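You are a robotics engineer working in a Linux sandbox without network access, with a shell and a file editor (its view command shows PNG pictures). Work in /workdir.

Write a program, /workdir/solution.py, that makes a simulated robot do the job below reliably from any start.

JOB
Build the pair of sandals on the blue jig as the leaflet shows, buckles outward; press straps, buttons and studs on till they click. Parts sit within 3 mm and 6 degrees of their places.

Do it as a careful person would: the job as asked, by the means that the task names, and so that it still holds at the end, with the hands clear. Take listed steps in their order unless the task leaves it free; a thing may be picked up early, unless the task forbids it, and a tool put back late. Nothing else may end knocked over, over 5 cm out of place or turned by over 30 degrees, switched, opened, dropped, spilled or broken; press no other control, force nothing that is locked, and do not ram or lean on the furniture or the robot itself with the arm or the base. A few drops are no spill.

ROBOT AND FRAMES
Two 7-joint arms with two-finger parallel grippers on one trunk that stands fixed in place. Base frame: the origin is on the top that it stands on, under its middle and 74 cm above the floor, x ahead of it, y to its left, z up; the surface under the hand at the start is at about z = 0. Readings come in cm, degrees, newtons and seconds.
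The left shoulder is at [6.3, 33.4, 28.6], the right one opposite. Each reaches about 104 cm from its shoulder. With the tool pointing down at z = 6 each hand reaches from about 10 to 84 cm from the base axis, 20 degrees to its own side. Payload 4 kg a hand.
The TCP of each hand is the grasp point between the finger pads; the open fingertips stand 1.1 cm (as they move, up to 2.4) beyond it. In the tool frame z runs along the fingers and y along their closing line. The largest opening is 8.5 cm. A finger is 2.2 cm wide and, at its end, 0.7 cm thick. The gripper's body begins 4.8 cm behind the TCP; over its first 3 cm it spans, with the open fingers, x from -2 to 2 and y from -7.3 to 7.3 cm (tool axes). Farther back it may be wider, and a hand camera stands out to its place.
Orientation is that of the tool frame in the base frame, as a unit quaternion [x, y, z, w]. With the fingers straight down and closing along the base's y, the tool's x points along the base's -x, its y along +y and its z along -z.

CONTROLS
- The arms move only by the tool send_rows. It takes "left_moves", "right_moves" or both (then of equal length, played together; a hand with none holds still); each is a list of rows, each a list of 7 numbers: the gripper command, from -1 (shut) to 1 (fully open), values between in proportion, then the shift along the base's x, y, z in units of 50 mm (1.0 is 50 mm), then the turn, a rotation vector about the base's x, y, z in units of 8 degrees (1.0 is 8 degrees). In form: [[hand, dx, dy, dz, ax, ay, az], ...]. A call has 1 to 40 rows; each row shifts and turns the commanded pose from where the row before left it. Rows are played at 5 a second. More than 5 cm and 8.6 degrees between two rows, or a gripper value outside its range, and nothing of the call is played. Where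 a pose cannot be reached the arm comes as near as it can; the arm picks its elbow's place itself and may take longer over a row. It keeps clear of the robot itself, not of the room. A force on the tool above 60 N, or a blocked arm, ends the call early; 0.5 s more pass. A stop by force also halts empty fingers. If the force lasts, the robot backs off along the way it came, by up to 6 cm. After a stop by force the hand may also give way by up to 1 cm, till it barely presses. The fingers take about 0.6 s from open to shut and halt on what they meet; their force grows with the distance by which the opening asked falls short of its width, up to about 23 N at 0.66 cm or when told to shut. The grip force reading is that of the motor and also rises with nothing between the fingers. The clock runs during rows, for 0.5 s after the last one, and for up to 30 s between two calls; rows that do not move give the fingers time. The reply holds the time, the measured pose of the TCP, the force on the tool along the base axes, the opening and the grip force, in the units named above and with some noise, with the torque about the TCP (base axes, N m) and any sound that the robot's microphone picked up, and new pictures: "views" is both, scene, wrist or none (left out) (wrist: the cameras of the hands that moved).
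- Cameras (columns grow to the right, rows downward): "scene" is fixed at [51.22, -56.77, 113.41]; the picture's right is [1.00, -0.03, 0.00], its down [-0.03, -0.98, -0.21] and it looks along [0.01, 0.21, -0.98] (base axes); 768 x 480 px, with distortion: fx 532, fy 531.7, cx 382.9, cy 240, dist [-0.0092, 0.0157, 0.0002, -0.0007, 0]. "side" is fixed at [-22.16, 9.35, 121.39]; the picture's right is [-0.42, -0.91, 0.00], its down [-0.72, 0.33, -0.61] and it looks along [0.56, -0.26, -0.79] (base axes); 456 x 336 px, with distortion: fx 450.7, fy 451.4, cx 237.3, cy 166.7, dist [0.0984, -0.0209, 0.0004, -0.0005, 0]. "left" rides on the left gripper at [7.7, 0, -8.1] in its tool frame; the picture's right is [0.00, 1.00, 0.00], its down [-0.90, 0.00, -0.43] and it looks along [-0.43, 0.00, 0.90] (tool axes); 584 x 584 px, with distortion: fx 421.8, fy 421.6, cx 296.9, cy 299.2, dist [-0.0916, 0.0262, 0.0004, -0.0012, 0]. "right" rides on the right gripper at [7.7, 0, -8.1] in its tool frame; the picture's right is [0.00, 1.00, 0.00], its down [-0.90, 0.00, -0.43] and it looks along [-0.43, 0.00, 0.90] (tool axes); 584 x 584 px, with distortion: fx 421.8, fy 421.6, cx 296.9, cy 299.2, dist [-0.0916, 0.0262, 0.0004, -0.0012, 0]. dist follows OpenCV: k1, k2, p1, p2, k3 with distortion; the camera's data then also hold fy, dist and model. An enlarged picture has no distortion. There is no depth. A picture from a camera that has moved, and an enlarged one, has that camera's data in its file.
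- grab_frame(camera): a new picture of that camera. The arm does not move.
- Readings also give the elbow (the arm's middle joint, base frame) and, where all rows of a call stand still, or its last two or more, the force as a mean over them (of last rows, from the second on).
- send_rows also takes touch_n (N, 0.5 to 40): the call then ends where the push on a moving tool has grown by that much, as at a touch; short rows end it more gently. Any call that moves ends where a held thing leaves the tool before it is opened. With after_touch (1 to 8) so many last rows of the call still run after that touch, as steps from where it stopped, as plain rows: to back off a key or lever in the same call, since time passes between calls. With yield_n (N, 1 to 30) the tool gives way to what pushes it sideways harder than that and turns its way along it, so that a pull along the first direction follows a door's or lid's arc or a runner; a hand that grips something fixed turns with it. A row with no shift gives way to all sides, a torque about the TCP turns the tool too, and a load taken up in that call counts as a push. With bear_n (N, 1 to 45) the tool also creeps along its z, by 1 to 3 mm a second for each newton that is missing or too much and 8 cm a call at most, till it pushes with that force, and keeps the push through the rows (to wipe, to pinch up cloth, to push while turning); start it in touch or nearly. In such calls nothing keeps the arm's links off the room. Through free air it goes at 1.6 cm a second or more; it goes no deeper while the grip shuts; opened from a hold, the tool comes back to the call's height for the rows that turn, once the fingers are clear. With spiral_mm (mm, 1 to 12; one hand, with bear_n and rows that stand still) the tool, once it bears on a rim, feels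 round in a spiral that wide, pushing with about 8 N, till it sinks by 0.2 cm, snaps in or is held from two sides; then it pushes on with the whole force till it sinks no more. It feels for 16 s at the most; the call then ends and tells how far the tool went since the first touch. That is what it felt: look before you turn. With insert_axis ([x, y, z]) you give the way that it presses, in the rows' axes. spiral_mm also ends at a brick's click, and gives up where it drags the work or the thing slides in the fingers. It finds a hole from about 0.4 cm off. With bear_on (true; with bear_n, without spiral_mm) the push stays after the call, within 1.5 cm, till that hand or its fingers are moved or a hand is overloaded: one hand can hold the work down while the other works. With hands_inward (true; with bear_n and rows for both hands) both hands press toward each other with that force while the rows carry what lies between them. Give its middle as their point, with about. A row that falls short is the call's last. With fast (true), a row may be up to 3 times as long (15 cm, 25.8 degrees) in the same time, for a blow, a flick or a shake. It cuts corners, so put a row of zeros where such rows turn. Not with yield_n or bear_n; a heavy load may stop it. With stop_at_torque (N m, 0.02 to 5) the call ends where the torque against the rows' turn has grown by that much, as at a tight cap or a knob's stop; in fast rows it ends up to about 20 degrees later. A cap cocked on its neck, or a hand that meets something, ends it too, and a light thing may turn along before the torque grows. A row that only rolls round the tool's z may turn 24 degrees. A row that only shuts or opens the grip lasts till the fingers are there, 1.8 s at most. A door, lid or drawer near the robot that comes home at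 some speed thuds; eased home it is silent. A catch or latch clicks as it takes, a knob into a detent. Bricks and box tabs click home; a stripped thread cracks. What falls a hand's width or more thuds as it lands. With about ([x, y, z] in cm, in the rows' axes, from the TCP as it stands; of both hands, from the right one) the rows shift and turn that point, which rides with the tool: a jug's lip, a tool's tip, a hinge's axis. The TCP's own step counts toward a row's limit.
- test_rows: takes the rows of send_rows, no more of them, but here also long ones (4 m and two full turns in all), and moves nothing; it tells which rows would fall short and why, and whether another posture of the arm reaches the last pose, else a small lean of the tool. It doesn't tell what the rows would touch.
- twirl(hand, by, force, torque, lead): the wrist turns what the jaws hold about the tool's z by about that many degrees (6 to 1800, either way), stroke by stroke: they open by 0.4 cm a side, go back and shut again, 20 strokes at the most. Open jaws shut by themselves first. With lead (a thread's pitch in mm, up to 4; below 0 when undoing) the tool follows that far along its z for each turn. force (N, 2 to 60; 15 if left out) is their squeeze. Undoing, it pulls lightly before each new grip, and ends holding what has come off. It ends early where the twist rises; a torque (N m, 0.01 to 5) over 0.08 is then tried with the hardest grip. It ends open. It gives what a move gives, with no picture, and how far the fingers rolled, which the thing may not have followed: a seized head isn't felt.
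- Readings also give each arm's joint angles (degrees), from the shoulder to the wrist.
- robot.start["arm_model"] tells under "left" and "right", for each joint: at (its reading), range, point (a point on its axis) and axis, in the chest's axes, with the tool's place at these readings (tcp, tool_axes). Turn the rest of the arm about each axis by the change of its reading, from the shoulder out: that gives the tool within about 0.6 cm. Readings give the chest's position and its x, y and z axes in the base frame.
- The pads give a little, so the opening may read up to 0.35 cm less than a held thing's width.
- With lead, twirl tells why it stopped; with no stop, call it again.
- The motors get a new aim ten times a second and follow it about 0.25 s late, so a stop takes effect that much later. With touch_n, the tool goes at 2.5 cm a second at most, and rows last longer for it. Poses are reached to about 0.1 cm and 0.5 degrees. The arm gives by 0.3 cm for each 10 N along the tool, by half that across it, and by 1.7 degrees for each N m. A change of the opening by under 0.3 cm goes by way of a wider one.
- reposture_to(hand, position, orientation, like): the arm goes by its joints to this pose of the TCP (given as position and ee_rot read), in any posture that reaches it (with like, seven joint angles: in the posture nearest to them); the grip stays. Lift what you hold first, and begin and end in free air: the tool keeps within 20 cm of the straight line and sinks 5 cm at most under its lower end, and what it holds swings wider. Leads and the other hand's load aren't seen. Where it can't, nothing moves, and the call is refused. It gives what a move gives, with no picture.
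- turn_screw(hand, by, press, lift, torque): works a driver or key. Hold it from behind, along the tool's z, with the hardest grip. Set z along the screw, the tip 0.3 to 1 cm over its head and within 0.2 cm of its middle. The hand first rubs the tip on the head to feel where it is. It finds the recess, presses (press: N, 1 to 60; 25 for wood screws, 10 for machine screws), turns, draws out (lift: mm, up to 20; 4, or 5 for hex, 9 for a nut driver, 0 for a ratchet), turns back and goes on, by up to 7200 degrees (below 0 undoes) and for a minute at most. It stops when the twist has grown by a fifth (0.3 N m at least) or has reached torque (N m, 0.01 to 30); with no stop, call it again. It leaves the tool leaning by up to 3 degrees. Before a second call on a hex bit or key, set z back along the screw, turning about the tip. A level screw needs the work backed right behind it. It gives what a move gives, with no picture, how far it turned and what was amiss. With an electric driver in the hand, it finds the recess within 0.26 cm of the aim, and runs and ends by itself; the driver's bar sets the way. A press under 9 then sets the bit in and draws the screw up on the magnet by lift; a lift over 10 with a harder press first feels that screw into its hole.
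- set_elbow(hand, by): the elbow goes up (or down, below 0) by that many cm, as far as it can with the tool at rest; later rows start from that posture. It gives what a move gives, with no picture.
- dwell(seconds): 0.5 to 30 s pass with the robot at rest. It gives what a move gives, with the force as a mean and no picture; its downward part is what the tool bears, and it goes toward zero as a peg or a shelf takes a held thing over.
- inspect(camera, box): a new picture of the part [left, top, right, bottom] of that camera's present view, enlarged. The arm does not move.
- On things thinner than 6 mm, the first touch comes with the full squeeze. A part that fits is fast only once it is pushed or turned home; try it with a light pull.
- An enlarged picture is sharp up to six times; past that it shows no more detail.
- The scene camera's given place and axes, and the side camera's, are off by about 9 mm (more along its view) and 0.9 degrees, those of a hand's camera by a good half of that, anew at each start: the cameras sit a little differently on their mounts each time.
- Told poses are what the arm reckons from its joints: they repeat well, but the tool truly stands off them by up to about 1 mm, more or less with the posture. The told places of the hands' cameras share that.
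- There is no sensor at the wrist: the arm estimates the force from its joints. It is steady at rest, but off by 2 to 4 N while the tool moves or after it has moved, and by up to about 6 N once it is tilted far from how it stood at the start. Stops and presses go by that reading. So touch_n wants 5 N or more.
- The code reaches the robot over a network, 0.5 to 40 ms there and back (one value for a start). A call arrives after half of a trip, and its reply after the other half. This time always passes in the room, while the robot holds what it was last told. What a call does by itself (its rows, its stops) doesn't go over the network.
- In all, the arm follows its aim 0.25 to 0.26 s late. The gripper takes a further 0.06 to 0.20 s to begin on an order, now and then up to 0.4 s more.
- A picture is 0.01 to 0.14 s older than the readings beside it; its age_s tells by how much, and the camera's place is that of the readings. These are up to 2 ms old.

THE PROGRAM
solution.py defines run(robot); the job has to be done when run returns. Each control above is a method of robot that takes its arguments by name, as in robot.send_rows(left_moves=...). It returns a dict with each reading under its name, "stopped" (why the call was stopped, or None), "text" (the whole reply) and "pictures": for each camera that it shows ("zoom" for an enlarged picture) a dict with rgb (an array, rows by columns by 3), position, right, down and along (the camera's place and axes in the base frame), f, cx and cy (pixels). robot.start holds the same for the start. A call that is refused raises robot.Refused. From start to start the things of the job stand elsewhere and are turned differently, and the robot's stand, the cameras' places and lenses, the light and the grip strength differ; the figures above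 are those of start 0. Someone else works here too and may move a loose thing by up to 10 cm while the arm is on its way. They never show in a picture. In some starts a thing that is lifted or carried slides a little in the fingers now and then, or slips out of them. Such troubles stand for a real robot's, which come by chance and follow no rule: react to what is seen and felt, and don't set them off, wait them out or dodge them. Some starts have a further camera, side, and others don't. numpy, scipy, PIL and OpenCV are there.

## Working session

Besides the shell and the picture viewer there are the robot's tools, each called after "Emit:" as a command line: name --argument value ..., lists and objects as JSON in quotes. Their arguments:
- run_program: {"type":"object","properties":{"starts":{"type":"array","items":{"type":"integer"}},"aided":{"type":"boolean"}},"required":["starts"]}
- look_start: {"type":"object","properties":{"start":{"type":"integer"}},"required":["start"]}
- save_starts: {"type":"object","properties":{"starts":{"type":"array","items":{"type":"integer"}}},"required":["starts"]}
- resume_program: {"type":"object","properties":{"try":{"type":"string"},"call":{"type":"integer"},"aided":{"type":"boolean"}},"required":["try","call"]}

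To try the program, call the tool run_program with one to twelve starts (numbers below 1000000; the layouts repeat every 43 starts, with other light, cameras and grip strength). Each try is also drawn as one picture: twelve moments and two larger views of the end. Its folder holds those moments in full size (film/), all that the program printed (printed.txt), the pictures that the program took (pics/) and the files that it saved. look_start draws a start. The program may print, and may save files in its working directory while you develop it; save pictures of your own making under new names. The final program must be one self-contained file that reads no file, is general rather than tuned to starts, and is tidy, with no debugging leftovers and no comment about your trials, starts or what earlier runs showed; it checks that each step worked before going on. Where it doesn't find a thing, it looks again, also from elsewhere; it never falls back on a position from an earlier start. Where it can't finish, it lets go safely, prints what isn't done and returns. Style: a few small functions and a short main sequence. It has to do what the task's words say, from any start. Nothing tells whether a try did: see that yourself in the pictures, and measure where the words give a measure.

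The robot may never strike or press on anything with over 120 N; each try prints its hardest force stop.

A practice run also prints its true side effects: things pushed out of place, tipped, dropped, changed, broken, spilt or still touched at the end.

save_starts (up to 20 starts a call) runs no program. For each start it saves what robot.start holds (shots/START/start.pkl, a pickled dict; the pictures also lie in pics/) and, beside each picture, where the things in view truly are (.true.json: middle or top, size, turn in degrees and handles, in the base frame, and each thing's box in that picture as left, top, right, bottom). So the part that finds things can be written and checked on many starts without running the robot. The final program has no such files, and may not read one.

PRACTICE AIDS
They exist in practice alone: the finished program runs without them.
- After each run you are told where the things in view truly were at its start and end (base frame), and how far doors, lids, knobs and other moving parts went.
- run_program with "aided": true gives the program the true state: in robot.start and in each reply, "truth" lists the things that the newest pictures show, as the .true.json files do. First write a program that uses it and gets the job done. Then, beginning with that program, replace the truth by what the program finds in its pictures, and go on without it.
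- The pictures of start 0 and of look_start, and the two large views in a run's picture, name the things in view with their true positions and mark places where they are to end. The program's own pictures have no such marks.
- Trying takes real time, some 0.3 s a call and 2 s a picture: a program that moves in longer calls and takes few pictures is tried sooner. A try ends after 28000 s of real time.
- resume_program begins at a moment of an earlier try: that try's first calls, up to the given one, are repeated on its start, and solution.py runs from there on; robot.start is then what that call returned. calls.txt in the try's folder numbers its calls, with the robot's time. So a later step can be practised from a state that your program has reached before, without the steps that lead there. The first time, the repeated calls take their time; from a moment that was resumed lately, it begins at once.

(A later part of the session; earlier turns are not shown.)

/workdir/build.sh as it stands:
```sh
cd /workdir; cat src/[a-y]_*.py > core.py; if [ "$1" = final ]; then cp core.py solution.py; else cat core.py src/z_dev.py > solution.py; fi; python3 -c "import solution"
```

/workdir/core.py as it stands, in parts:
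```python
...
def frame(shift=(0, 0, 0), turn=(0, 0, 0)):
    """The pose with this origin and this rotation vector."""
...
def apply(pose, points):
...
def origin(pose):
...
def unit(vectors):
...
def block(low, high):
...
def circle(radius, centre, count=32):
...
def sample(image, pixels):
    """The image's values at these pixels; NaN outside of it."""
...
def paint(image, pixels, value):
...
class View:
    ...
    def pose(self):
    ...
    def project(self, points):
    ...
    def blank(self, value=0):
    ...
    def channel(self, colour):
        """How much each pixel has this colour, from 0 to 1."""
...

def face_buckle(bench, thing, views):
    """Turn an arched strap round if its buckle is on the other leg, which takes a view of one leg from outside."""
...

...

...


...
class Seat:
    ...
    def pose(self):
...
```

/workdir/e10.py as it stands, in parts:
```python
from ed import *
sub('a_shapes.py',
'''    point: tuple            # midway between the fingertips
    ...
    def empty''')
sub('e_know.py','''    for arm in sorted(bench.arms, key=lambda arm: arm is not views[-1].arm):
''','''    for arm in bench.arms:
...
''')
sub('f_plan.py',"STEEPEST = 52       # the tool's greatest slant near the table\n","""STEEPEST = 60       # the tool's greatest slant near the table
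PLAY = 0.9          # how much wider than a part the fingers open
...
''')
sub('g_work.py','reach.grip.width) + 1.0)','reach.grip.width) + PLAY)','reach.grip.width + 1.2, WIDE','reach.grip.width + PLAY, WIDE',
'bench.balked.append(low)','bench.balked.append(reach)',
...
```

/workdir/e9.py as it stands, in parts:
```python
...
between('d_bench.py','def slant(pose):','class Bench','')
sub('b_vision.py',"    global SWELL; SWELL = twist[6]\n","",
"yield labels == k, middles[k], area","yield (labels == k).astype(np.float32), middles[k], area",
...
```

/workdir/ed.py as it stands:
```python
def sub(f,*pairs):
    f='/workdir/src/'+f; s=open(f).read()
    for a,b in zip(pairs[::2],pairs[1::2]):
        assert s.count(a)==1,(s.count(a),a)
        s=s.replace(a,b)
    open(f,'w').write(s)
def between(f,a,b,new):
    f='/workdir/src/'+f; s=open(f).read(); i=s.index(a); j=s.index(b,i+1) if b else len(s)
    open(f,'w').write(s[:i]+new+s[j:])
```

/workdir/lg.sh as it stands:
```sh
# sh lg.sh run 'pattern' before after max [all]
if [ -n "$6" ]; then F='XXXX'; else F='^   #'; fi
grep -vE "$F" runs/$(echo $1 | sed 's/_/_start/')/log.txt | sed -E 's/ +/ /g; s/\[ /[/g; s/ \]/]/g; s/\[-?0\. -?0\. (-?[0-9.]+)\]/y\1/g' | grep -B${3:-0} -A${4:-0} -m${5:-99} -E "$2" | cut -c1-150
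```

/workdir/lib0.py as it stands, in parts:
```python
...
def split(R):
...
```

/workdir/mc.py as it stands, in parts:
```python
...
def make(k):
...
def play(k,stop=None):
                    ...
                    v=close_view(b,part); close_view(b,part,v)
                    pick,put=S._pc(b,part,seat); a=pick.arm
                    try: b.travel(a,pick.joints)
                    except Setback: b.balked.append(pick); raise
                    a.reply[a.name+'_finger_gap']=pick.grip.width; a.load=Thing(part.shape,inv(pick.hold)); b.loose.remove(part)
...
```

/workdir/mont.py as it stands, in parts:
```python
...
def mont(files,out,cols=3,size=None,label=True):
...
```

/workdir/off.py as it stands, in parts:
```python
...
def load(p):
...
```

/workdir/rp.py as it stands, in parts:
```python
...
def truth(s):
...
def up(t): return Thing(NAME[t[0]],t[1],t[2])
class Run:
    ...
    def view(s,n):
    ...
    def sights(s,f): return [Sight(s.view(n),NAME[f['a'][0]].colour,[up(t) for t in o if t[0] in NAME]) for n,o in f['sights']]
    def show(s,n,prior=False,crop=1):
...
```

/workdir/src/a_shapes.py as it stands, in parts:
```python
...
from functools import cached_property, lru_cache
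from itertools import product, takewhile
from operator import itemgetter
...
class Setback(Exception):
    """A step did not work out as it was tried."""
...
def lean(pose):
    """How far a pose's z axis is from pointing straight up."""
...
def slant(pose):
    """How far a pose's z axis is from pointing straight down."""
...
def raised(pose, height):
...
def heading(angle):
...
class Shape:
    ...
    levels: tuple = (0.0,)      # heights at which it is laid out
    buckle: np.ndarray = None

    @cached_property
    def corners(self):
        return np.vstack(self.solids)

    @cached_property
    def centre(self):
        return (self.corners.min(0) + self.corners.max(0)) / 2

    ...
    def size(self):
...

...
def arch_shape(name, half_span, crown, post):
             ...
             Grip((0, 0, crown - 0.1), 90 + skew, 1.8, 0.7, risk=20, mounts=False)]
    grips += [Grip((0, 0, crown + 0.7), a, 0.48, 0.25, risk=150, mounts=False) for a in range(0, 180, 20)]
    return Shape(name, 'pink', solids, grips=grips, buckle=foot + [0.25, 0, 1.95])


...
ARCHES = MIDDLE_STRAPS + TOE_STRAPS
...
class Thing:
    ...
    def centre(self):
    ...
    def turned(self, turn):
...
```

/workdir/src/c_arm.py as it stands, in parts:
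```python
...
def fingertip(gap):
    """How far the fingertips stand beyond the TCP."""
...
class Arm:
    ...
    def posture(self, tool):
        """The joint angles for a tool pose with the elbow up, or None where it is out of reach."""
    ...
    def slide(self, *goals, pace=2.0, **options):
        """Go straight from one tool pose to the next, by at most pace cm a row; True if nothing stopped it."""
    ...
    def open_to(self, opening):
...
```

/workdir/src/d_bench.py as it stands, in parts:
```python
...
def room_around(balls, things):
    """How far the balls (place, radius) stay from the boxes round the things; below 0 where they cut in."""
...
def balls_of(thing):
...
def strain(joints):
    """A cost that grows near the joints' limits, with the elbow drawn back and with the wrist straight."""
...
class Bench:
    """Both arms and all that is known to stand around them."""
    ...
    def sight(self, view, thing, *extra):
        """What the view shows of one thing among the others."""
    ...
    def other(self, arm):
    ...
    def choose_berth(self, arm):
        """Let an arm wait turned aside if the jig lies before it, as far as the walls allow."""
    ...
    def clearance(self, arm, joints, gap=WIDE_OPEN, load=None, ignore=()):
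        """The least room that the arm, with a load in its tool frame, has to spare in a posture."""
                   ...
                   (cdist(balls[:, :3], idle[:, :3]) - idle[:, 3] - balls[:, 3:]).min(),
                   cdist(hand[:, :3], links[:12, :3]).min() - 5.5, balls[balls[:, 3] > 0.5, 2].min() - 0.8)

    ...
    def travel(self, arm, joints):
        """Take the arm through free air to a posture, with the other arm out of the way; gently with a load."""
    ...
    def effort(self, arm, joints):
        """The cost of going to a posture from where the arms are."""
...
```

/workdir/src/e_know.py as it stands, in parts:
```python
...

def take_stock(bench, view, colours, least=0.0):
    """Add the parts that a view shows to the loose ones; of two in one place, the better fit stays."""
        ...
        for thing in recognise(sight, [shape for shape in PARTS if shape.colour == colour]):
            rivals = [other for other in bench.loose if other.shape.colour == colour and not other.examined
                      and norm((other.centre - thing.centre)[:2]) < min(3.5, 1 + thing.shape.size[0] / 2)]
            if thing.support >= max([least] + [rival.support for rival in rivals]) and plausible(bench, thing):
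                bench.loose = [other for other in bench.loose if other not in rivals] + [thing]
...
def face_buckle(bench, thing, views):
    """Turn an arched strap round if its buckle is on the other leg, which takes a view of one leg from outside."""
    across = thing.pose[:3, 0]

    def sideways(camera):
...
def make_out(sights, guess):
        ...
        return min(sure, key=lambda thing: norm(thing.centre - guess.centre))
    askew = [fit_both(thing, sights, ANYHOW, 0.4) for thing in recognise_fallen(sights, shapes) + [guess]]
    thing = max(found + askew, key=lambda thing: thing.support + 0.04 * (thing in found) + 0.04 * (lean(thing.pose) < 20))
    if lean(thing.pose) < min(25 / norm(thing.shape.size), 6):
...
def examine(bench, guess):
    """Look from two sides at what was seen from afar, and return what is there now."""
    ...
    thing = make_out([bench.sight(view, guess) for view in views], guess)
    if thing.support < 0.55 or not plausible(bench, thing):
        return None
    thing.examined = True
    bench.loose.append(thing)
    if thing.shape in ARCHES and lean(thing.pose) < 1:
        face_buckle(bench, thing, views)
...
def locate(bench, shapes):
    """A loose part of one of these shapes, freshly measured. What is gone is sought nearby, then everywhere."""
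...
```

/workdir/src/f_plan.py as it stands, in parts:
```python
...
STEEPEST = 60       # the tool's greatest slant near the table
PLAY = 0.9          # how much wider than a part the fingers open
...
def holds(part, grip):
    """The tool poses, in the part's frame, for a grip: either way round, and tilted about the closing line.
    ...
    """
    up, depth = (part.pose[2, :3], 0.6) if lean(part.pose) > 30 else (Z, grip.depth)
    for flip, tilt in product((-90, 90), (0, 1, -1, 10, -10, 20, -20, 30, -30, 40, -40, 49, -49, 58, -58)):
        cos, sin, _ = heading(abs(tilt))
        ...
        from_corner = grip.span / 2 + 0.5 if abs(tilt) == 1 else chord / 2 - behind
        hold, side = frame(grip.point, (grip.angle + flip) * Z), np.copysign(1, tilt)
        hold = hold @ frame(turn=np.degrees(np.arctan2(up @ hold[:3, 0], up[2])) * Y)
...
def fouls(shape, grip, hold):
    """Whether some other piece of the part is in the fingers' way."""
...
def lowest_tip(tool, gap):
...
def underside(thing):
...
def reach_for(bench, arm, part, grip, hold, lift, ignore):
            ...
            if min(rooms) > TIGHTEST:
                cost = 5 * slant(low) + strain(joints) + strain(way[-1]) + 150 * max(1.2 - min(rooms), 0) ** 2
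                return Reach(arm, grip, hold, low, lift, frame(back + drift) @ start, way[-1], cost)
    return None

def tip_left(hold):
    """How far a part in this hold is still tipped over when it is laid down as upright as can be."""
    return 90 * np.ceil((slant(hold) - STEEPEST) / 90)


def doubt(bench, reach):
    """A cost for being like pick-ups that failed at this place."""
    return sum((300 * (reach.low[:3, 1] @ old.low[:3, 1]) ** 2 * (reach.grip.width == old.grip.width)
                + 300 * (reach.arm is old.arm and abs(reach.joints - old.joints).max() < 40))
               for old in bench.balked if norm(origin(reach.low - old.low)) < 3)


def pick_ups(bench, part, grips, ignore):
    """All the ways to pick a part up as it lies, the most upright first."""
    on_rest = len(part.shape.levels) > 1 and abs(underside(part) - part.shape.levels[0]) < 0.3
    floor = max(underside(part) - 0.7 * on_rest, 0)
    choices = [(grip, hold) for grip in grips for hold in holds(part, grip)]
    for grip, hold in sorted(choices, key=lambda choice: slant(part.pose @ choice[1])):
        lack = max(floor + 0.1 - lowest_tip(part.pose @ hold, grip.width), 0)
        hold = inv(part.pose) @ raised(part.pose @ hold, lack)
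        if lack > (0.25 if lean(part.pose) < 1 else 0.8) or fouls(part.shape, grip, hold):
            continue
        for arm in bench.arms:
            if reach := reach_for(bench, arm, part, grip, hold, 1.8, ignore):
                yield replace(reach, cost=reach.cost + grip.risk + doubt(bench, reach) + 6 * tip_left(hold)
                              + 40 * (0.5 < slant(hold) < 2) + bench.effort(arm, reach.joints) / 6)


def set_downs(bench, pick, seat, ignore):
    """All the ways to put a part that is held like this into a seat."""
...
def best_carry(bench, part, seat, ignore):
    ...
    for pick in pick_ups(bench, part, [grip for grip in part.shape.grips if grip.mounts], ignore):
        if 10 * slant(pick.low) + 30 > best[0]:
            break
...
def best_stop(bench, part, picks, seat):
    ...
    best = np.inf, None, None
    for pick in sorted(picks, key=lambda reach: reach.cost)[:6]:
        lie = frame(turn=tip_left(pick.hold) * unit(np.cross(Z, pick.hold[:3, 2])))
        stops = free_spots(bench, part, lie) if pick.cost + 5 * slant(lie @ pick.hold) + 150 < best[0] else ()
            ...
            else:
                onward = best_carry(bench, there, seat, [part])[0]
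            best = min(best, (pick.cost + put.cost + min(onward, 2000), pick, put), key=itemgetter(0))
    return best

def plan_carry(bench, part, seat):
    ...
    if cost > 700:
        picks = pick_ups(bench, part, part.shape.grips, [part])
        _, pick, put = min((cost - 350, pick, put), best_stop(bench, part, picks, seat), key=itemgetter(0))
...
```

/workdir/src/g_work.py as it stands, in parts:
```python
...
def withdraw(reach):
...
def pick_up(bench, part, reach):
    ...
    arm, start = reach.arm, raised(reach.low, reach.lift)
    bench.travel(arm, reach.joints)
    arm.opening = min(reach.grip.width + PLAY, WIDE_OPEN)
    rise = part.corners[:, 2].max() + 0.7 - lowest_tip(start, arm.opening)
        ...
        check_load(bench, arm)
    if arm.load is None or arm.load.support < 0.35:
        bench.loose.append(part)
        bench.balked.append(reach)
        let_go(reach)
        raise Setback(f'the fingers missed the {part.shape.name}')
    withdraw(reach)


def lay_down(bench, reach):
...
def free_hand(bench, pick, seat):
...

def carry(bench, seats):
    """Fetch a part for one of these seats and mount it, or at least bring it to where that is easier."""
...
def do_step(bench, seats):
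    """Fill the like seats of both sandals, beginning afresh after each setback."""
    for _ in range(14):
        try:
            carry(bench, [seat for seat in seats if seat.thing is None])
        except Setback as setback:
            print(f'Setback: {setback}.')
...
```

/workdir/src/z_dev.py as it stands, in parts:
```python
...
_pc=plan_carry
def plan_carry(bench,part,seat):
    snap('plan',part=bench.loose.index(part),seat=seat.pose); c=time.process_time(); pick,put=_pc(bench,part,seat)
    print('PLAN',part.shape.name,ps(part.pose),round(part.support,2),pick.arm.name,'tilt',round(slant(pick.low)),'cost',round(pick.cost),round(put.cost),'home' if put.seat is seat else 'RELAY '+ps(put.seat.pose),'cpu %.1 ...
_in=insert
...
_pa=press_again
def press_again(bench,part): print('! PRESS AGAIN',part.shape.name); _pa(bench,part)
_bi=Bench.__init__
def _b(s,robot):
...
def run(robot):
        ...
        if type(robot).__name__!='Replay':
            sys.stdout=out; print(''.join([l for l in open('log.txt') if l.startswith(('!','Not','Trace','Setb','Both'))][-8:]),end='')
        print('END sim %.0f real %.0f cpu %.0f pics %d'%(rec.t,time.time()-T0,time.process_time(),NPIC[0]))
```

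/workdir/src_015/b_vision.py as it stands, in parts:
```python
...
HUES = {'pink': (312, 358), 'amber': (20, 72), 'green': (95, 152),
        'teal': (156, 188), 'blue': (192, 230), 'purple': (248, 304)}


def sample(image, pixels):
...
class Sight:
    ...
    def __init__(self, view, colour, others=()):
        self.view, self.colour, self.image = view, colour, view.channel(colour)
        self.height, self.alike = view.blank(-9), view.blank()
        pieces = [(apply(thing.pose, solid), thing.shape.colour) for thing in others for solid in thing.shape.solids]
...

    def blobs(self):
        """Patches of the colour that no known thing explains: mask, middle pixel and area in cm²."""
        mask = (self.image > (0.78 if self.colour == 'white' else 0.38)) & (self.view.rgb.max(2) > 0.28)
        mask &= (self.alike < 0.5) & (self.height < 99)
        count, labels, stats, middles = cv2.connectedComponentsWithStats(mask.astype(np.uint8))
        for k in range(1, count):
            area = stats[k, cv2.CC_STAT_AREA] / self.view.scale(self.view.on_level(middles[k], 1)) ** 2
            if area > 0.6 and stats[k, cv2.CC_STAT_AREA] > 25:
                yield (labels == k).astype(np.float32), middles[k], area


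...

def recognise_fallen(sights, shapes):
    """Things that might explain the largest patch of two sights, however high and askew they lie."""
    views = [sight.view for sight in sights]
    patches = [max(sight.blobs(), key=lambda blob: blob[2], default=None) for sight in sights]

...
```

```bash
cd /workdir && python3 - <<'EOF'
from ed import *
sub('a_shapes.py','risk=150, mounts=False) for a in range(0, 180, 20)]','risk=150, mounts=False) for a in range(0, 180, 6)]')
between('f_plan.py','def pick_ups','def set_downs','''def pick_ups(bench, part, grips, ignore):
    """All the ways to pick a part up as it lies, the most promising first."""
    on_rest = len(part.shape.levels) > 1 and abs(underside(part) - part.shape.levels[0]) < 0.3
    floor = max(underside(part) - 0.7 * on_rest, 0)
    choices = [(grip.risk + 6 * tip_left(hold) + 40 * (0.5 < slant(hold) < 2), grip, hold)
               for grip in grips for hold in holds(part, grip)]
    for risk, grip, hold in sorted(choices, key=lambda choice: choice[0] + 5 * slant(part.pose @ choice[2])):
        lack = max(floor + 0.1 - lowest_tip(part.pose @ hold, grip.width), 0)
        hold = inv(part.pose) @ raised(part.pose @ hold, lack)
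        if lack > (0.25 if lean(part.pose) < 1 else 0.8) or fouls(part.shape, grip, hold):
            continue
        for arm in bench.arms:
            if reach := reach_for(bench, arm, part, grip, hold, 1.8, ignore):
                yield replace(reach, cost=reach.cost + risk + doubt(bench, reach) + bench.effort(arm, reach.joints) / 6)


''')
sub('f_plan.py','''        if 10 * slant(pick.low) + 30 > best[0]:''','''        if 5 * slant(pick.low) + pick.grip.risk + 30 > best[0]:''',
'''picks = pick_ups(bench, part, part.shape.grips, [part])''','''picks = islice(pick_ups(bench, part, part.shape.grips, [part]), 80)''')
sub('a_shapes.py','from itertools import product','from itertools import islice, product')
EOF
sh build.sh; (timeout 570 python3 mc.py 28 60 > a.txt 2>&1 & timeout 570 python3 mc.py 90 120 > b.txt 2>&1; wait); cat a.txt b.txt | cut -c1-230
```

```text
28 26s rigtoestr neither hand can bring the,FAIL [  3. -45.]; grebut neither hand can bring the,FAIL [  8. -44.]
29 52s rigmidstr R:r t10 c59+59,16s
39 66s righeestr R:l t10 c176+57,29s
99 111s righeestr R:r t0 c16+6,49s; rigmidstr R:l t10 c255+58,28s
```

```bash
cd /workdir && python3 why.py '28:right toe strap' 2>&1 | tail -1 | cut -c1-330; python3 -c "
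from why import *
b,p,s=play(28,'right toe strap')
for arm in b.arms:
  best=[]
  for a in range(0,360,3):
    for t in range(30,76,3):
        low=frame(p.centre*[1,1,0]+5*Z,a*Z)@frame(turn=(180+t)*Y)@frame(-2.4*Z)
        for fl in (0,180):
            q=arm.posture(low@frame(turn=fl*Z))
            if q is not None: best.append((b.clearance(arm,q,1.4,ignore=[p]),a,t,fl,q))
  for r in sorted(best,key=lambda r:-r[0])[:3]: print(arm.name,r[1:4],r[4].round(),parts_of(b,arm,r[4],1.4,ignore=[p]))
"; grep -h "^fix\|room" runs/010_start28/printed.txt | head -3 | cut -c1-300
```

```text
   272 r g6 t58 -0.4 self; r g0 t58 -2.1 l-wall; l g24 t30 -2.3 idle; l g24 t30 -2.3 idle; l g24 t40 -2.5 idle; l g24 t49 -2.5 idle; l g24 t58 -2.5 idle; l g24 t40 -2.5 idle
left (18, 36, 0) [-78.  83.   0.  11. -36.  84.  87.] -2.0 idle
left (18, 36, 180) [-78.  83.   0.  11. -36.  84. -93.] -2.0 idle
left (18, 39, 0) [-77.  82.   0.  13. -39.  82.  90.] -2.1 idle
right (3, 63, 180) [-21.  58.   0. 136. -28.  50.   7.] 0.1 self
right (3, 60, 180) [-21.  56.   0. 138. -29.  48.   8.] 0.1 self
right (3, 57, 180) [-22.  53.   0. 140. -30.  45.   8.] -0.1 self
```

```bash
cd /workdir && sed -i 's/links\[:12, :3\]).min() - 5.5/links[:12, :3]).min() - 5.3/' src/d_bench.py && sh build.sh && cat > t32.py <<'EOF'
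from rp import *
ims=[]
for d in sorted(glob.glob('runs/01[25]_*')):
    r=Run(d[5:])
    for f in r.fits:
        if f['who']=='face_buckle':
            t=up(f['b']); v=r.view(f['n']); sw=unit(origin(v.pose)-t.centre)@t.pose[:3,0]; side=np.sign(sw)*np.sign(t.shape.buckle[0])
            c=t.shape.buckle*[side,side,1]
            g=np.mgrid[1.8:-1.9:110j,-1.2:1.2:72j]; P=c+np.stack([0*g[0],g[1],g[0]],-1); px=v.project(apply(t.pose,P))
            im=np.nan_to_num(sample(v.rgb,px))[...,::-1]*255; ch=np.nan_to_num(sample(v.channel('pink'),px))
            im=np.clip(np.hstack([im*1.3,np.repeat(ch[...,None]*255,3,2)]),0,255).astype(np.uint8).copy()
            m=np.nanmedian(sample(v.channel('pink'), v.project(apply(t.pose, c+block((0, -0.25, -0.15), (0, 0.25, 0.15))))))
            im=np.vstack([np.zeros((28,144,3),np.uint8),im])
            cv2.putText(im,'%s %s'%(d[7:].replace('start',''),t.shape.name[:9]),(0,11),0,.4,(0,255,255)); cv2.putText(im,'sw%.2f m%.2f'%(sw,m),(0,24),0,.4,(0,255,255)); ims.append(im)
mont(ims,'v/m.png',10); print(len(ims))
EOF
python3 t32.py
```

```text
9
```

View /workdir/v/m.png

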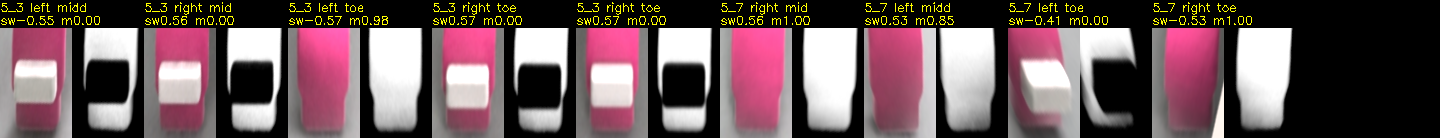

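```bash
cd /workdir && python3 - <<'EOF'
from ed import *
sub('e_know.py','    across = thing.pose[:3, 0]\n','    across = thing.pose[:3, 0] * np.sign(thing.shape.buckle[0])\n')
EOF
sh build.sh; sh lg.sh 015_7 'middle strap slipped' 3 14 1; python3 - <<'EOF'
from rp import *
r=Run('015_start7'); ims=[]
F=[f for f in r.fits if f['who']=='make_out' and f['n']>305 and len(f['sights'])==2 and lean(f['b'][1])>20][:2]
for f in F:
    for n,_ in f['sights']:
        ims+=[r.show(n)]
    for n,_ in f['sights']:
        ims+=[cv2.cvtColor((r.view(n).channel('pink')*255).astype(np.uint8),8)]
mont(ims,'v/m.png',4,380)
EOF
```

```text
PLAN left middle strap [10.58 3.58 0.] y-126.6 0.98 right tilt 0 cost 106 20 RELAY [47.09 -44.02 -0.] y45. cpu 2.2
 fit #298 pick_up left middle strap [-0. 0.03 -0.] y-0.1 0.99
 load #301 [0.04 0.03 -0.] y0.5 0.97
Setback: the left middle strap slipped out of the fingers.
 see #306 #308 left middle strap (0.97) -> left middle strap [10.58 3.71 0.02] y-126.2 0.00 cpu 0.2
 see #312 #314 left heel strap (0.33) -> left middle strap [16.89 24.53 0.92] [89.5 11. -40.3] 0.50 cpu 12.2
 see #316 #318 left toe strap (0.75) -> left toe strap [40.58 25.22 -0.] y105.8 0.93 cpu 0.5
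 fit #316 face_buckle left toe strap [-0.01 -0.03 -0.] y-0.3 0.94
 see #320 #322 right toe strap (0.63) -> right toe strap [86.35 -12.61 -0.] y23. 0.95 cpu 0.4
 fit #320 face_buckle right toe strap y-0. y0. 0.98
 see #339 #341 right heel strap (0.34) -> left middle strap [16.8 24.59 1.] [89.6 10.9 -40.2] 0.49 cpu 8.2
 see #355 #357 right heel strap (0.33) -> left middle strap [16.8 24.59 0.98] [89.5 10.9 -40.1] 0.50 cpu 9.6
Setback: the left middle strap is nowhere to be seen.
 see #371 #373 right heel strap (0.33) -> left middle strap [16.82 24.57 0.98] [88.6 10.4 -40.9] 0.44 cpu 8.7
 see #387 #389 right heel strap (0.42) -> left middle strap [16.69 24.7 0.61] [-82.4 -12.6 141.2] 0.45 cpu 8.9
Setback: the left middle strap is nowhere to be seen.
 see #403 #405 left heel strap (0.33) -> left middle strap [16.81 24.56 0.94] [88.2 10.5 -40.9] 0.45 cpu 9.7
 see #419 #421 right heel strap (0.42) -> left middle strap [16.71 24.66 0.69] [-83.5 -12.3 141.1] 0.42 cpu 8.6
```

View /workdir/v/m.png

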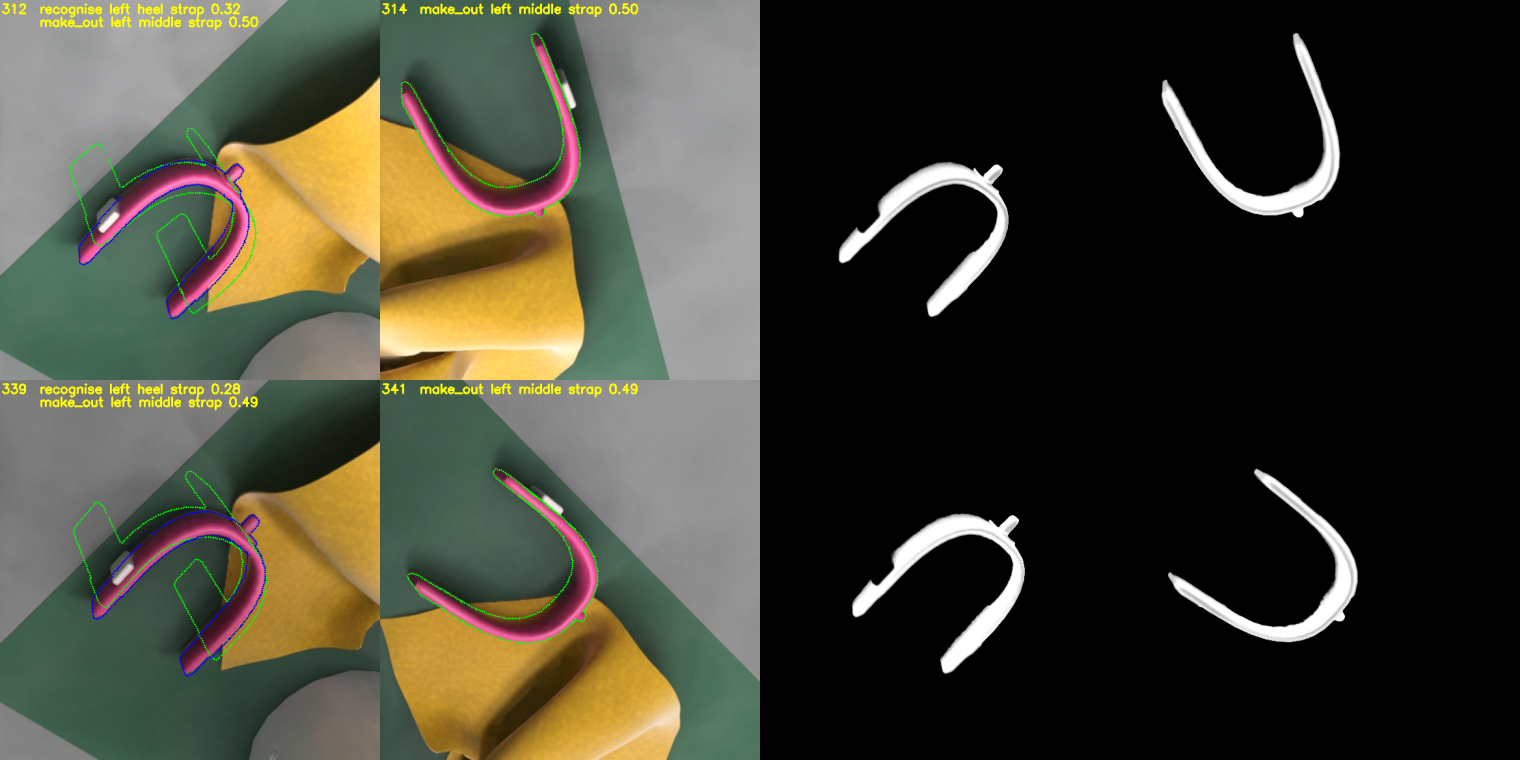

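```bash
cd /workdir && for r in 015_7 015_0; do sh lg.sh $r 'slipped' 3 0 3 all | cut -c1-200; sh lg.sh $r 'slipped' 0 6 2 | grep -E "see|PLAN" | cut -c1-120; done; grep -c "left the tool" runs/*/log.txt runs/*/printed.txt | grep -v ":0"; grep -h "left the tool" runs/015_start7/log.txt | head -1; grep -c ^PLAN runs/01[25]*/log.txt
```

```text
 #55 t115 send l p[16.52 -16.45 13.] F[0. 2. 0.] gap 0.00 stopped in row 7 (left hand): the held thing left the tool; the commanded pose is now the me
 #56 t116 send l p[16.52 -16.45 12.99] F[-0. 1. 0.] gap 8.47 
 #57 t117 send l p[16.52 -16.45 12.99] F[-0. 2. 0.] gap 8.47 
Setback: the left sole slipped out of the fingers.
--
 #176 t323 send r p[17.55 -0.52 12.95] F[1. -1. -0.] gap 0.00 stopped in row 6 (right hand): the held thing left the tool; the commanded pose is now t
 #177 t324 send r p[17.55 -0.52 12.95] F[0. -1. -0.] gap 8.47 
 #178 t325 send r p[17.55 -0.52 12.95] F[1. -1. -0.] gap 8.47 
Setback: the left footbed slipped out of the fingers.
--
 #302 t552 send r p[10.61 3.71 16.88] F[-1. -0. 0.] gap 0.00 stopped in row 6 (right hand): the held thing left the tool; the commanded pose is now th
 #303 t554 send r p[10.59 3.66 16.71] Fy-1. gap 8.51 
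 #304 t555 send r p[10.59 3.66 16.71] Fy-1. gap 8.51 
Setback: the left middle strap slipped out of the fingers.
 see #59 #61 left sole (0.95) -> left sole [18.29 -12.99 -0.] y-59. 0.82 cpu 0.2
PLAN left sole [18.29 -12.99 -0.] y-59. 0.82 left tilt 0 cost 5 4 home cpu 0.3
 see #180 #182 left footbed (0.98) -> left footbed [19.82 1.25 1.7] y-50.7 0.94 cpu 0.3
PLAN left footbed [19.82 1.25 1.7] y-50.7 0.94 right tilt 0 cost 149 9 home cpu 0.2
 #134 t254 send r p[57.13 -38.61 13.89] F[0. 1. 0.] gap 0.00 stopped in row 18 (right hand): the held thing left the tool; the commanded pose is now t
 #135 t256 send r p[57.12 -38.66 13.85] Fy1. gap 8.52 
 #136 t257 send r p[57.12 -38.66 13.84] Fy1. gap 8.52 
Setback: the heel cushion slipped out of the fingers.
 see #138 #140 heel cushion (1.00) -> heel cushion [57.17 -38.59 0.] y-12.4 0.00 cpu 0.1
 see #144 #146 yellow stud (0.61) -> yellow stud [68.11 -48.63 0.] y12.6 0.38 cpu 3.0
 see #148 #150 yellow button (0.53) -> yellow stud [18.28 -16.61 0.9] [70.7 -16.3 -56.7] 0.53 cpu 2.8
 see #152 #154 yellow button (1.00) -> yellow button [49.19 11.62 -0.] y-3.5 1.00 cpu 0.1
 see #168 #170 heel cushion (0.68) -> heel cushion [68.03 -48.67 -0.04] y-3.3 0.97 cpu 2.3
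runs/012_start0/log.txt:1
runs/012_start7/log.txt:2
runs/015_start0/log.txt:1
runs/015_start7/log.txt:3
   #55 t115 send l p[ 16.52 -16.45  13.  ] F[0. 2. 0.] gap 0.00  stopped in row 7 (left hand): the held thing left the tool; the commanded pose is now the measured one
runs/012_start0/log.txt:18
runs/012_start1/log.txt:26
runs/012_start3/log.txt:21
runs/012_start4/log.txt:20
runs/012_start6/log.txt:22
runs/012_start7/log.txt:19
runs/015_start0/log.txt:4
runs/015_start3/log.txt:22
runs/015_start6/log.txt:11
runs/015_start7/log.txt:12
```

```bash
cd /workdir && cat > t33.py <<'EOF'
from rp import *
ims=[]
for d in sorted(glob.glob('runs/01[0-5]_*')):
    if not os.path.exists(d+'/fits.pkl'): continue
    try: r=Run(d[5:])
    except Exception as e: continue
    s=int(d.split('start')[1]); T=truth(s); P={'cu':[],'ye':[],'wood':[]}; G=[]
    for n in sorted(r.V)[:8]:
        v=r.view(n)
        if v.pose[2,3]<36: continue
        hsv=cv2.cvtColor(v.rgb,cv2.COLOR_RGB2HSV); ch=hsv[...,1]*hsv[...,2]; am=v.channel('amber')>.38; G.append(np.median(hsv[...,2][hsv[...,1]<.12]))
        for t in T:
            k='cu' if 'cushion' in t['name'] else 'ye' if t['name'] in('flower button','strap stud') else 'wood' if t['name'] in('large flower','left footbed','right footbed') else None
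            if not k: continue
            m=v.blank(); paint(m,v.project(circle(3.2 if k=='wood' else .6,np.array(t['centre']))),1); m=(m>0)&am
            if m.sum()>15: P[k].append([np.percentile(ch[m],95 if k=='wood' else 50),np.percentile(hsv[...,1][m],90 if k=='wood' else 50),np.median(hsv[...,0][m])])
    if G: print(d[5:],'grey %.2f'%np.median(G),*['%s %s'%(k,(np.max(x,0) if k=='wood' else np.percentile(x,15,axis=0))) for k,x in P.items() if x])
EOF
python3 t33.py 2>&1 | tail -20
```

```text
011_start20 grey 0.51 cu [ 0.61  0.6  32.43] ye [ 0.51  0.54 49.42] wood [ 0.36  0.45 34.09]
012_start0 grey 0.61 cu [ 0.4   0.39 35.37] ye [ 0.52  0.51 50.68] wood [ 0.36  0.44 32.89]
012_start1 grey 0.50 cu [ 0.45  0.47 36.83] ye [ 0.46  0.46 50.87] wood [ 0.36  0.46 32.74]
012_start3 grey 0.56 cu [ 0.39  0.46 38.58] ye [ 0.38  0.43 50.28] wood [ 0.35  0.47 32.94]
012_start4 grey 0.62 cu [ 0.39  0.39 39.53] ye [ 0.42  0.43 50.67] wood [ 0.4   0.45 32.56]
012_start6 grey 0.56 cu [ 0.66  0.64 32.16] ye [ 0.53  0.55 48.45] wood [ 0.38  0.47 33.09]
012_start7 grey 0.60 cu [ 0.51  0.48 39.57] ye [ 0.51  0.51 49.92] wood [ 0.36  0.45 33.85]
015_start0 grey 0.61 cu [ 0.4   0.39 34.69] ye [ 0.53  0.52 50.52] wood [ 0.36  0.45 33.47]
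015_start3 grey 0.56 cu [ 0.47  0.49 38.69] ye [ 0.39  0.43 51.93] wood [ 0.36  0.47 33.  ]
015_start6 grey 0.56 cu [ 0.67  0.64 33.08] ye [ 0.53  0.55 48.59] wood [ 0.38  0.46 33.14]
015_start7 grey 0.62 cu [ 0.48  0.45 39.92] ye [ 0.55  0.54 49.67] wood [ 0.36  0.47 33.38]
```

```bash
cd /workdir && cat > e11.py <<'EOF'
from ed import *
sub('a_shapes.py','''    buckle: np.ndarray = None

    @cached_property
    def corners''','''    buckle: np.ndarray = None

    @cached_property
    def credible(self):
        """The least support at which a close look counts as having found the thing."""
        return 0.4 if self.buckle is not None else 0.55 if self.period == 360 else 0.68

    @cached_property
    def corners''')
sub('b_vision.py',"""'purple': (248, 304)}
""","""'purple': (248, 304)}
PATCH_LEVELS = {'white': (0.78,), 'amber': (0.38, 0.85), 'green': (0.38, 0.85)}     # the higher leaves out wood and felt
""",
'''        self.view, self.colour, self.image = view, colour, view.channel(colour)
''','''        self.view, self.image, self.levels = view, view.channel(colour), PATCH_LEVELS.get(colour, (0.38,))
''',
'''    def blobs(self):
        """Patches of the colour that no known thing explains: mask, middle pixel and area in cm²."""
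        mask = (self.image > (0.78 if self.colour == 'white' else 0.38)) & (self.view.rgb.max(2) > 0.28)
        mask &= (self.alike < 0.5) & (self.height < 99)
        count, labels, stats, middles = cv2.connectedComponentsWithStats(mask.astype(np.uint8))
        for k in range(1, count):
            area = stats[k, cv2.CC_STAT_AREA] / self.view.scale(self.view.on_level(middles[k], 1)) ** 2
            if area > 0.6 and stats[k, cv2.CC_STAT_AREA] > 25:
                yield (labels == k).astype(np.float32), middles[k], area
''','''    def blobs(self, *levels):
        """Patches of the colour that no known thing explains: mask, middle pixel and area in cm²."""
        unexplained = (self.view.rgb.max(2) > 0.28) & (self.alike < 0.5) & (self.height < 99)
        for level in levels or self.levels:
            count, labels, stats, middles = cv2.connectedComponentsWithStats(np.uint8(unexplained & (self.image > level)))
            for k in range(1, count):
                area = stats[k, cv2.CC_STAT_AREA] / self.view.scale(self.view.on_level(middles[k], 1)) ** 2
                if area > 0.6 and stats[k, cv2.CC_STAT_AREA] > 25:
                    yield (labels == k).astype(np.float32), middles[k], area
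''','def recognise_fallen(sights, shapes):','def recognise_fallen(sights, shapes, level):','max(sight.blobs(), key','max(sight.blobs(level), key')
sub('e_know.py','''    askew = [fit_both(thing, sights, ANYHOW, 0.4) for thing in recognise_fallen(sights, shapes) + [guess]]
''','''    fallen = [thing for level in sights[0].levels for thing in recognise_fallen(sights, shapes, level)]
    askew = [fit_both(thing, sights, ANYHOW, 0.4) for thing in fallen + [guess]]
''','if thing.support < 0.55 or not','if thing.support < thing.shape.credible or not',
'''    thing.examined = True
    bench.loose.append(thing)
''','''    thing.examined = True
    bench.loose = [other for other in bench.loose if not same_place(thing, other)] + [thing]
''',
'''            rivals = [other for other in bench.loose if other.shape.colour == colour and not other.examined
                      and norm((other.centre - thing.centre)[:2]) < min(3.5, 1 + thing.shape.size[0] / 2)]
''','''            rivals = [other for other in bench.loose if same_place(thing, other) and not other.examined]
''','def take_stock(','''def same_place(thing, other):
    """Whether two sightings are likely to be of one part."""
    apart = norm((other.centre - thing.centre)[:2])
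    return other.shape.colour == thing.shape.colour and apart < min(3.5, 0.8 + thing.shape.size[0] / 2)


def take_stock(''')
between('f_plan.py','def tip_left','def pick_ups','''def tip_left(hold):
    """How far a part in this hold is still tipped over when it is laid down, to settle as upright as can be."""
    return max(slant(hold) - 48, 72) if slant(hold) > STEEPEST else 0


def doubt(bench, reach):
    """A cost for fingertips that go where the table is not bare, and for being like pick-ups that failed here."""
    width, low = reach.grip.width, reach.low
    tips = apply(low, [(0, side * (width / 2 + PLAY), fingertip(width)) for side in (1, -1)])
    likeness = [(low[:3, 1] @ old.low[:3, 1]) ** 2 * (width == old.grip.width)
                + (reach.arm is old.arm and abs(reach.joints - old.joints).max() < 40)
                for old in bench.balked if norm(origin(low - old.low)) < 3]
    return 20 * (cdist(tips, bench.clutter) < 1.6).sum() + 300 * sum(likeness)


''')
sub('f_plan.py','''            else:
                onward = best_carry(bench, there, seat, [part])[0]
''','''            else:
                onward = best_carry(bench, there, seat, [part])[0] if seat else 0
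''')
between('f_plan.py','def plan_carry',None,'''def plan_carry(bench, part, seat=None):
    """Pick-up and set-down of the next carry: into the seat if that can be, or else to a handier spot."""
    cost, pick, put = best_carry(bench, part, seat, [part]) if seat and lean(part.pose) < 1 else (np.inf, None, None)
    if cost > 700:
        picks = islice(pick_ups(bench, part, part.shape.grips, [part]), 80)
        _, pick, put = min((cost - 350, pick, put), best_stop(bench, part, picks, seat), key=itemgetter(0))
    return pick, put


''')
sub('f_plan.py','''    for pick in sorted(picks, key=lambda reach: reach.cost)[:6]:
''','''    for rank, pick in enumerate(sorted(picks, key=lambda reach: reach.cost)[:24]):
        if rank > 5 and best[1]:
            break
''')
sub('g_work.py','''    bench.travel(arm, reach.joints)
    arm.opening = min(''','''    bench.balked.append(reach)
    bench.travel(arm, reach.joints)
    arm.opening = min(''',
'''    if arm.load is None or arm.load.support < 0.35:
        bench.loose.append(part)
        bench.balked.append(reach)
''','''    leeway = 0.19 if part.shape in ARCHES and lean(part.pose) < 1 else 0.6      # a buckle on the other leg exceeds it
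    if not arm.load or arm.load.support < 0.35 * part.support or abs((arm.load.pose @ reach.hold)[1, 3]) > leeway:
        bench.loose.append(part)
''','''missed the {part.shape.name}')
    withdraw(reach)
''','''missed the {part.shape.name}')
    bench.balked.pop()
    withdraw(reach)
''')
between('g_work.py','def carry','def press_again','''def carry(bench, part, seat):
    """Mount a part, or make that easier: bring it to a handier spot, or else clear its neighbour away."""
    pick, put = plan_carry(bench, part, seat)
    if pick is None and len(bench.loose) > 1:
        others = [thing for thing in bench.loose if thing is not part]
        neighbour = min(others, key=lambda thing: room_around(balls_of(part), [thing]))
        if room_around(balls_of(part), [neighbour]) < 5 and (neighbour := examine(bench, neighbour)):
            part, seat, (pick, put) = neighbour, None, plan_carry(bench, neighbour)
    if pick is None:
        raise Setback(f'neither hand can get at the {part.shape.name}')
    try:
        pick_up(bench, part, pick)
        (mount if put.seat is seat else lay_down)(bench, put)
    finally:
        free_hand(bench, pick, seat)


''')
sub('g_work.py','''    for _ in range(14):
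        try:
            carry(bench, [seat for seat in seats if seat.thing is None])
''','''    for _ in range(20):
        part = locate(bench, [seat.shape for seat in seats if seat.thing is None])
        vacant = [seat for seat in seats if seat.thing is None and seat.shape is part.shape]
        try:
            carry(bench, part, min(vacant, key=lambda seat: norm(origin(seat.pose) - part.centre)))
''')
sub('z_dev.py','def plan_carry(bench,part,seat):','def plan_carry(bench,part,seat=None):','seat=seat.pose); c=time.process_time(); pick,put=_pc(bench,part,seat)\n','''seat=seat and seat.pose); c=time.process_time(); pick,put=_pc(bench,part,seat)
    if time.time()-T0>LIMIT: raise TimeoutError
    if pick is None:
        print('NOPLAN',part.shape.name,ps(part.pose)); NOPLAN.append(1)
        if len(NOPLAN)>5: raise TimeoutError
        return pick,put
''','_bi=Bench.__init__','''NOPLAN=[]; LIMIT=3300; SEEN=[]; DROP=0.4
_pu=pick_up
def pick_up(bench,part,reach):
    _pu(bench,part,reach); arm=reach.arm; key=(part.shape.name,len(bench.mounted))
    if 'truth' in bench.robot.start and key not in SEEN:
        SEEN.append(key); rng=np.random.default_rng([len(SEEN),int(abs(bench.jig.centre[1])*100)])
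        if rng.random()<DROP*(0.4 if part.shape.rims is not None else 1):
            print('! DROP',part.shape.name); load=arm.load; arm.load=None; a=arm.aim
            t=frame(origin(a),rng.uniform(0,25)*heading(rng.uniform(0,360)))@frame(-origin(a))@a
            if (q:=arm.posture(t)) is not None and bench.clearance(arm,q)>2.5: arm.slide(t)
            arm.open_to(arm.gap+1.5); arm.load=load; arm.open_to(0)
_bi=Bench.__init__''',"if l.startswith(('!','Not','Trace','Setb','Both'))][-8:])","if l.startswith(('Not','Trace','Setb','Both')) and 'slipped' not in l][-4:])")
EOF
python3 e11.py && sh build.sh && python3 - <<'EOF'
import re
s=open('mc.py').read()
s=s.replace("pick,put=S._pc(b,part,seat); a=pick.arm","pick,put=S._pc(b,part,seat)\n                    if pick is None: raise Setback('neither')\n                    a=pick.arm")
open('mc.py','w').write(s)
EOF
cat > t34.py <<'EOF'
from mc import *
rng=np.random.default_rng(int(sys.argv[1]))
for nm,tips in (('heel cushion',(90,180)),('right middle strap',(90,)),('left toe strap',(90,)),('right heel strap',(90,-90,180)),('large flower',(180,)),('small flower',(180,)),('yellow button',(90,180)),('left sole',(180,)),('right footbed',(180,))):
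  for tip in tips:
    k=int(rng.integers(30)); b=make(k)
    for a in b.arms: b.choose_berth(a)
    part=[t for t in b.loose if t.shape.name==nm][0]; seat=[s for s in seats_of(b.jig,0)+seats_of(b.jig,1) if s.shape is part.shape][0]
    ch=[]; s=seat.base
    while s.thing is None: ch.append(s); s=s.base
    for s in ch[::-1]: s.thing=Thing(s.shape,s.pose)
    def settle(P): P=P.copy(); P[2,3]-=underside(Thing(part.shape,P)); return P
    part.pose=settle(frame(part.centre,rng.uniform(0,360)*Z)@frame(turn=tip*X)@frame(-part.shape.centre)); ev=[]; t0=time.process_time()
    for hop in range(5):
        pick,put=S._pc(b,part,seat)
        if pick is None: ev.append('NONE'); break
        if put.seat is seat: break
        ev.append('%s g%.1f t%d>%d tip%d c%d+%d'%(pick.arm.name[0],pick.grip.width,slant(pick.low)+.5,slant(put.low)+.5,lean(put.seat.pose)+.5,pick.cost,put.cost)); part.pose=put.seat.pose; L=lean(part.pose)
        if L>1: part.pose=settle(part.turned((L-(0 if part.shape.size[2]<.5*part.shape.size[0] and L<80 else 90))*unit(np.cross(part.pose[:3,2],Z))).pose)
    print(k,nm,tip,'%ds'%(time.process_time()-t0),' | '.join(ev),flush=True)
EOF
(timeout 500 python3 t34.py 0 > a.txt 2>&1 & timeout 500 python3 t34.py 1 > b.txt 2>&1; wait); cat a.txt b.txt | cut -c1-200
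```

```text
25 heel cushion 90 3s r g2.2 t0>18 tip72 c464+114 | r g2.2 t30>60 tip0 c191+529
19 heel cushion 180 9s r g2.2 t40>48 tip92 c794+402 | r g2.2 t40>50 tip0 c247+395
2 right middle strap 90 1s r g5.5 t0>18 tip72 c446+94 | r g5.5 t30>60 tip0 c189+319
0 left toe strap 90 0s r g7.1 t30>60 tip0 c165+332
15 right heel strap 90 0s r g5.4 t30>60 tip0 c163+321
18 right heel strap -90 2s r g5.4 t0>18 tip72 c444+105 | r g5.4 t0>18 tip72 c452+93 | r g5.4 t1>17 tip72 c466+89 | r g5.4 t1>17 tip72 c466+89 | r g5.4 t1>17 tip72 c466+89
16 right heel strap 180 0s l g0.5 t40>48 tip92 c876+254 | NONE
28 large flower 180 2s l g3.1 t30>48 tip102 c786+297 | l g3.1 t0>18 tip72 c453+93
11 small flower 180 3s l g2.2 t30>48 tip102 c787+275 | l g2.2 t40>50 tip0 c224+541
25 yellow button 90 4s l g1.4 t1>17 tip72 c450+136 | r g1.4 t33>60 tip0 c212+742
25 yellow button 180 7s l g1.4 t40>48 tip92 c789+453 | l g1.4 t18>28 tip72 c650+156 | r g1.4 t30>60 tip0 c189+785
5 left sole 180 2s r g7.8 t1>48 tip131 c1077+291 | r g6.1 t41>50 tip0 c252+349
2 right footbed 180 2s r g4.2 t30>48 tip102 c781+281 | r g4.2 t40>50 tip0 c231+505
14 heel cushion 90 4s l g2.2 t41>12 tip72 c236+71 | l g2.2 t30>60 tip0 c174+519
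15 heel cushion 180 24s r g2.2 t30>48 tip102 c779+292 | r g2.2 t0>18 tip72 c441+94 | r g2.2 t40>50 tip0 c224+383
24 right middle strap 90 1s r g5.5 t0>18 tip72 c449+108 | r g5.5 t30>60 tip0 c190+325
28 left toe strap 90 1s l g7.1 t40>50 tip0 c235+271
8 right heel strap 90 0s r g5.4 t30>60 tip0 c185+321
24 right heel strap -90 3s r g5.4 t0>18 tip72 c486+110 | r g5.4 t0>18 tip72 c449+95 | r g5.4 t0>18 tip72 c449+95 | r g5.4 t0>18 tip72 c449+95 | r g5.4 t0>18 tip72 c449+95
2 right heel strap 180 1s r g5.4 t20>48 tip112 c794+273 | r g5.4 t40>50 tip0 c238+273
0 large flower 180 2s r g3.1 t40>48 tip92 c774+260 | r g3.1 t0>18 tip72 c449+93
24 small flower 180 2s r g2.2 t20>48 tip112 c789+491 | l g2.2 t0>18 tip72 c479+93
9 yellow button 90 3s r g1.4 t0>18 tip72 c446+128 | l g1.4 t33>60 tip0 c180+838
3 yellow button 180 6s l g1.4 t40>48 tip92 c797+442 | l g1.4 t10>28 tip72 c498+159 | l g1.4 t30>60 tip0 c168+743
13 left sole 180 1s l g6.1 t58>48 tip74 c778+263
27 right footbed 180 2s r g4.2 t40>48 tip92 c784+292 | r g4.2 t40>50 tip0 c221+489
```

```bash
cd /workdir && python3 - <<'EOF'
from ed import *
sub('f_plan.py','''    up, depth = (part.pose[2, :3], 0.6) if lean(part.pose) > 30 else (Z, grip.depth)
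''','''    point, depth, up = grip.point, grip.depth, Z
    if lean(part.pose) > 30:
        point, depth, up = point + 0.4 * Z * (lean(part.pose) < 135), min(0.5, part.shape.size[2] / 2), part.pose[2, :3]
''','hold, side = frame(grip.point, (grip','hold, side = frame(point, (grip','grip.risk + 6 * tip_left(hold)','grip.risk + 16 * tip_left(hold)',
'''                cost = 5 * slant(low) + strain(joints) + strain(way[-1]) + 150 * max(1.2 - min(rooms), 0) ** 2
''','''                cost = 5 * max(slant(low), 2 * slant(low) - 48) + strain(joints) + strain(way[-1])
                cost += 150 * max(1.2 - min(rooms), 0) ** 2
''')
EOF
sh build.sh; python3 - <<'EOF'
from why import *
b=make(18); part=[t for t in b.loose if t.shape.name=='right heel strap'][0]
part.pose=frame((45,-30,3),40*Z)@frame(turn=-90*X); part.pose[2,3]-=underside(part); b.loose=[part]
g=part.shape.grips[0]
for h in list(holds(part,g))[7:13]:
    low=part.pose@h; print(round(slant(low)),round(slant(h)),fouls(part.shape,g,h),lowest_tip(low,g.width).round(2),lowest_tip(h,g.width).round(2))
for p in sorted(islice(pick_ups(b,part,part.shape.grips,[part]),80),key=lambda p:p.cost)[:5]: print(round(p.cost),round(slant(p.low)),tip_left(p.hold))
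EOF
```

```text
30 120 False 0.57 -1.17
30 60 False 0.57 3.26
40 130 False 0.57 -2.24
40 50 False 0.57 3.23
49 139 False 0.57 -3.05
49 41 False 0.57 3.27
174 30 0
188 30 0
218 30 0
223 30 0
227 40 0
```

```bash
cd /workdir && python3 - <<'EOF'
from ed import *
sub('z_dev.py','DROP=0.4','DROP=0.3','if len(NOPLAN)>5: raise TimeoutError','if len(NOPLAN)>2: NOPLAN.clear(); raise KeyError','_bi=Bench.__init__','''_ds=do_step
def do_step(bench,seats):
    seats=[s for s in seats if s.base.thing]
    try: seats and _ds(bench,seats)
    except (Setback,KeyError) as e: print('Not done (dev):',[s.shape.name for s in seats if not s.thing],e)
_bi=Bench.__init__''')
EOF
sh build.sh; (timeout 500 python3 t34.py 0 > a.txt 2>&1 & timeout 500 python3 mc.py 27 29 > b.txt 2>&1; wait); cat a.txt b.txt | cut -c1-200
```

```text
25 heel cushion 90 3s r g2.2 t0>18 tip72 c1184+114 | r g2.2 t30>60 tip0 c191+454
19 heel cushion 180 4s r g2.2 t40>48 tip92 c1715+407 | r g2.2 t40>50 tip0 c247+316
2 right middle strap 90 1s r g5.5 t30>60 tip0 c378+377
0 left toe strap 90 1s r g7.1 t30>60 tip0 c165+380
15 right heel strap 90 1s r g5.4 t40>50 tip0 c215+280
18 right heel strap -90 2s r g5.4 t1>17 tip72 c1185+100 | r g5.4 t0>18 tip72 c1172+93 | r g5.4 t1>17 tip72 c1220+89 | r g5.4 t1>17 tip72 c1220+89 | r g5.4 t1>17 tip72 c1220+89
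16 right heel strap 180 0s l g0.5 t49>48 tip83 c1744+259 | NONE
28 large flower 180 2s l g3.4 t40>48 tip92 c1829+262 | l g3.4 t0>18 tip72 c1289+101
11 small flower 180 2s l g2.4 t40>48 tip92 c1819+382 | l g2.4 t40>50 tip0 c357+500
25 yellow button 90 2s l g1.4 t41>60 tip0 c399+621
25 yellow button 180 4s NONE
5 left sole 180 1s l g7.8 t40>48 tip92 c2097+267 | l g7.8 t20>38 tip72 c1474+194
2 right footbed 180 1s r g4.2 t49>48 tip83 c1628+263 | l g4.2 t10>28 tip72 c1254+178
28 14s grebut neither,FAIL [  8. -44.]
```

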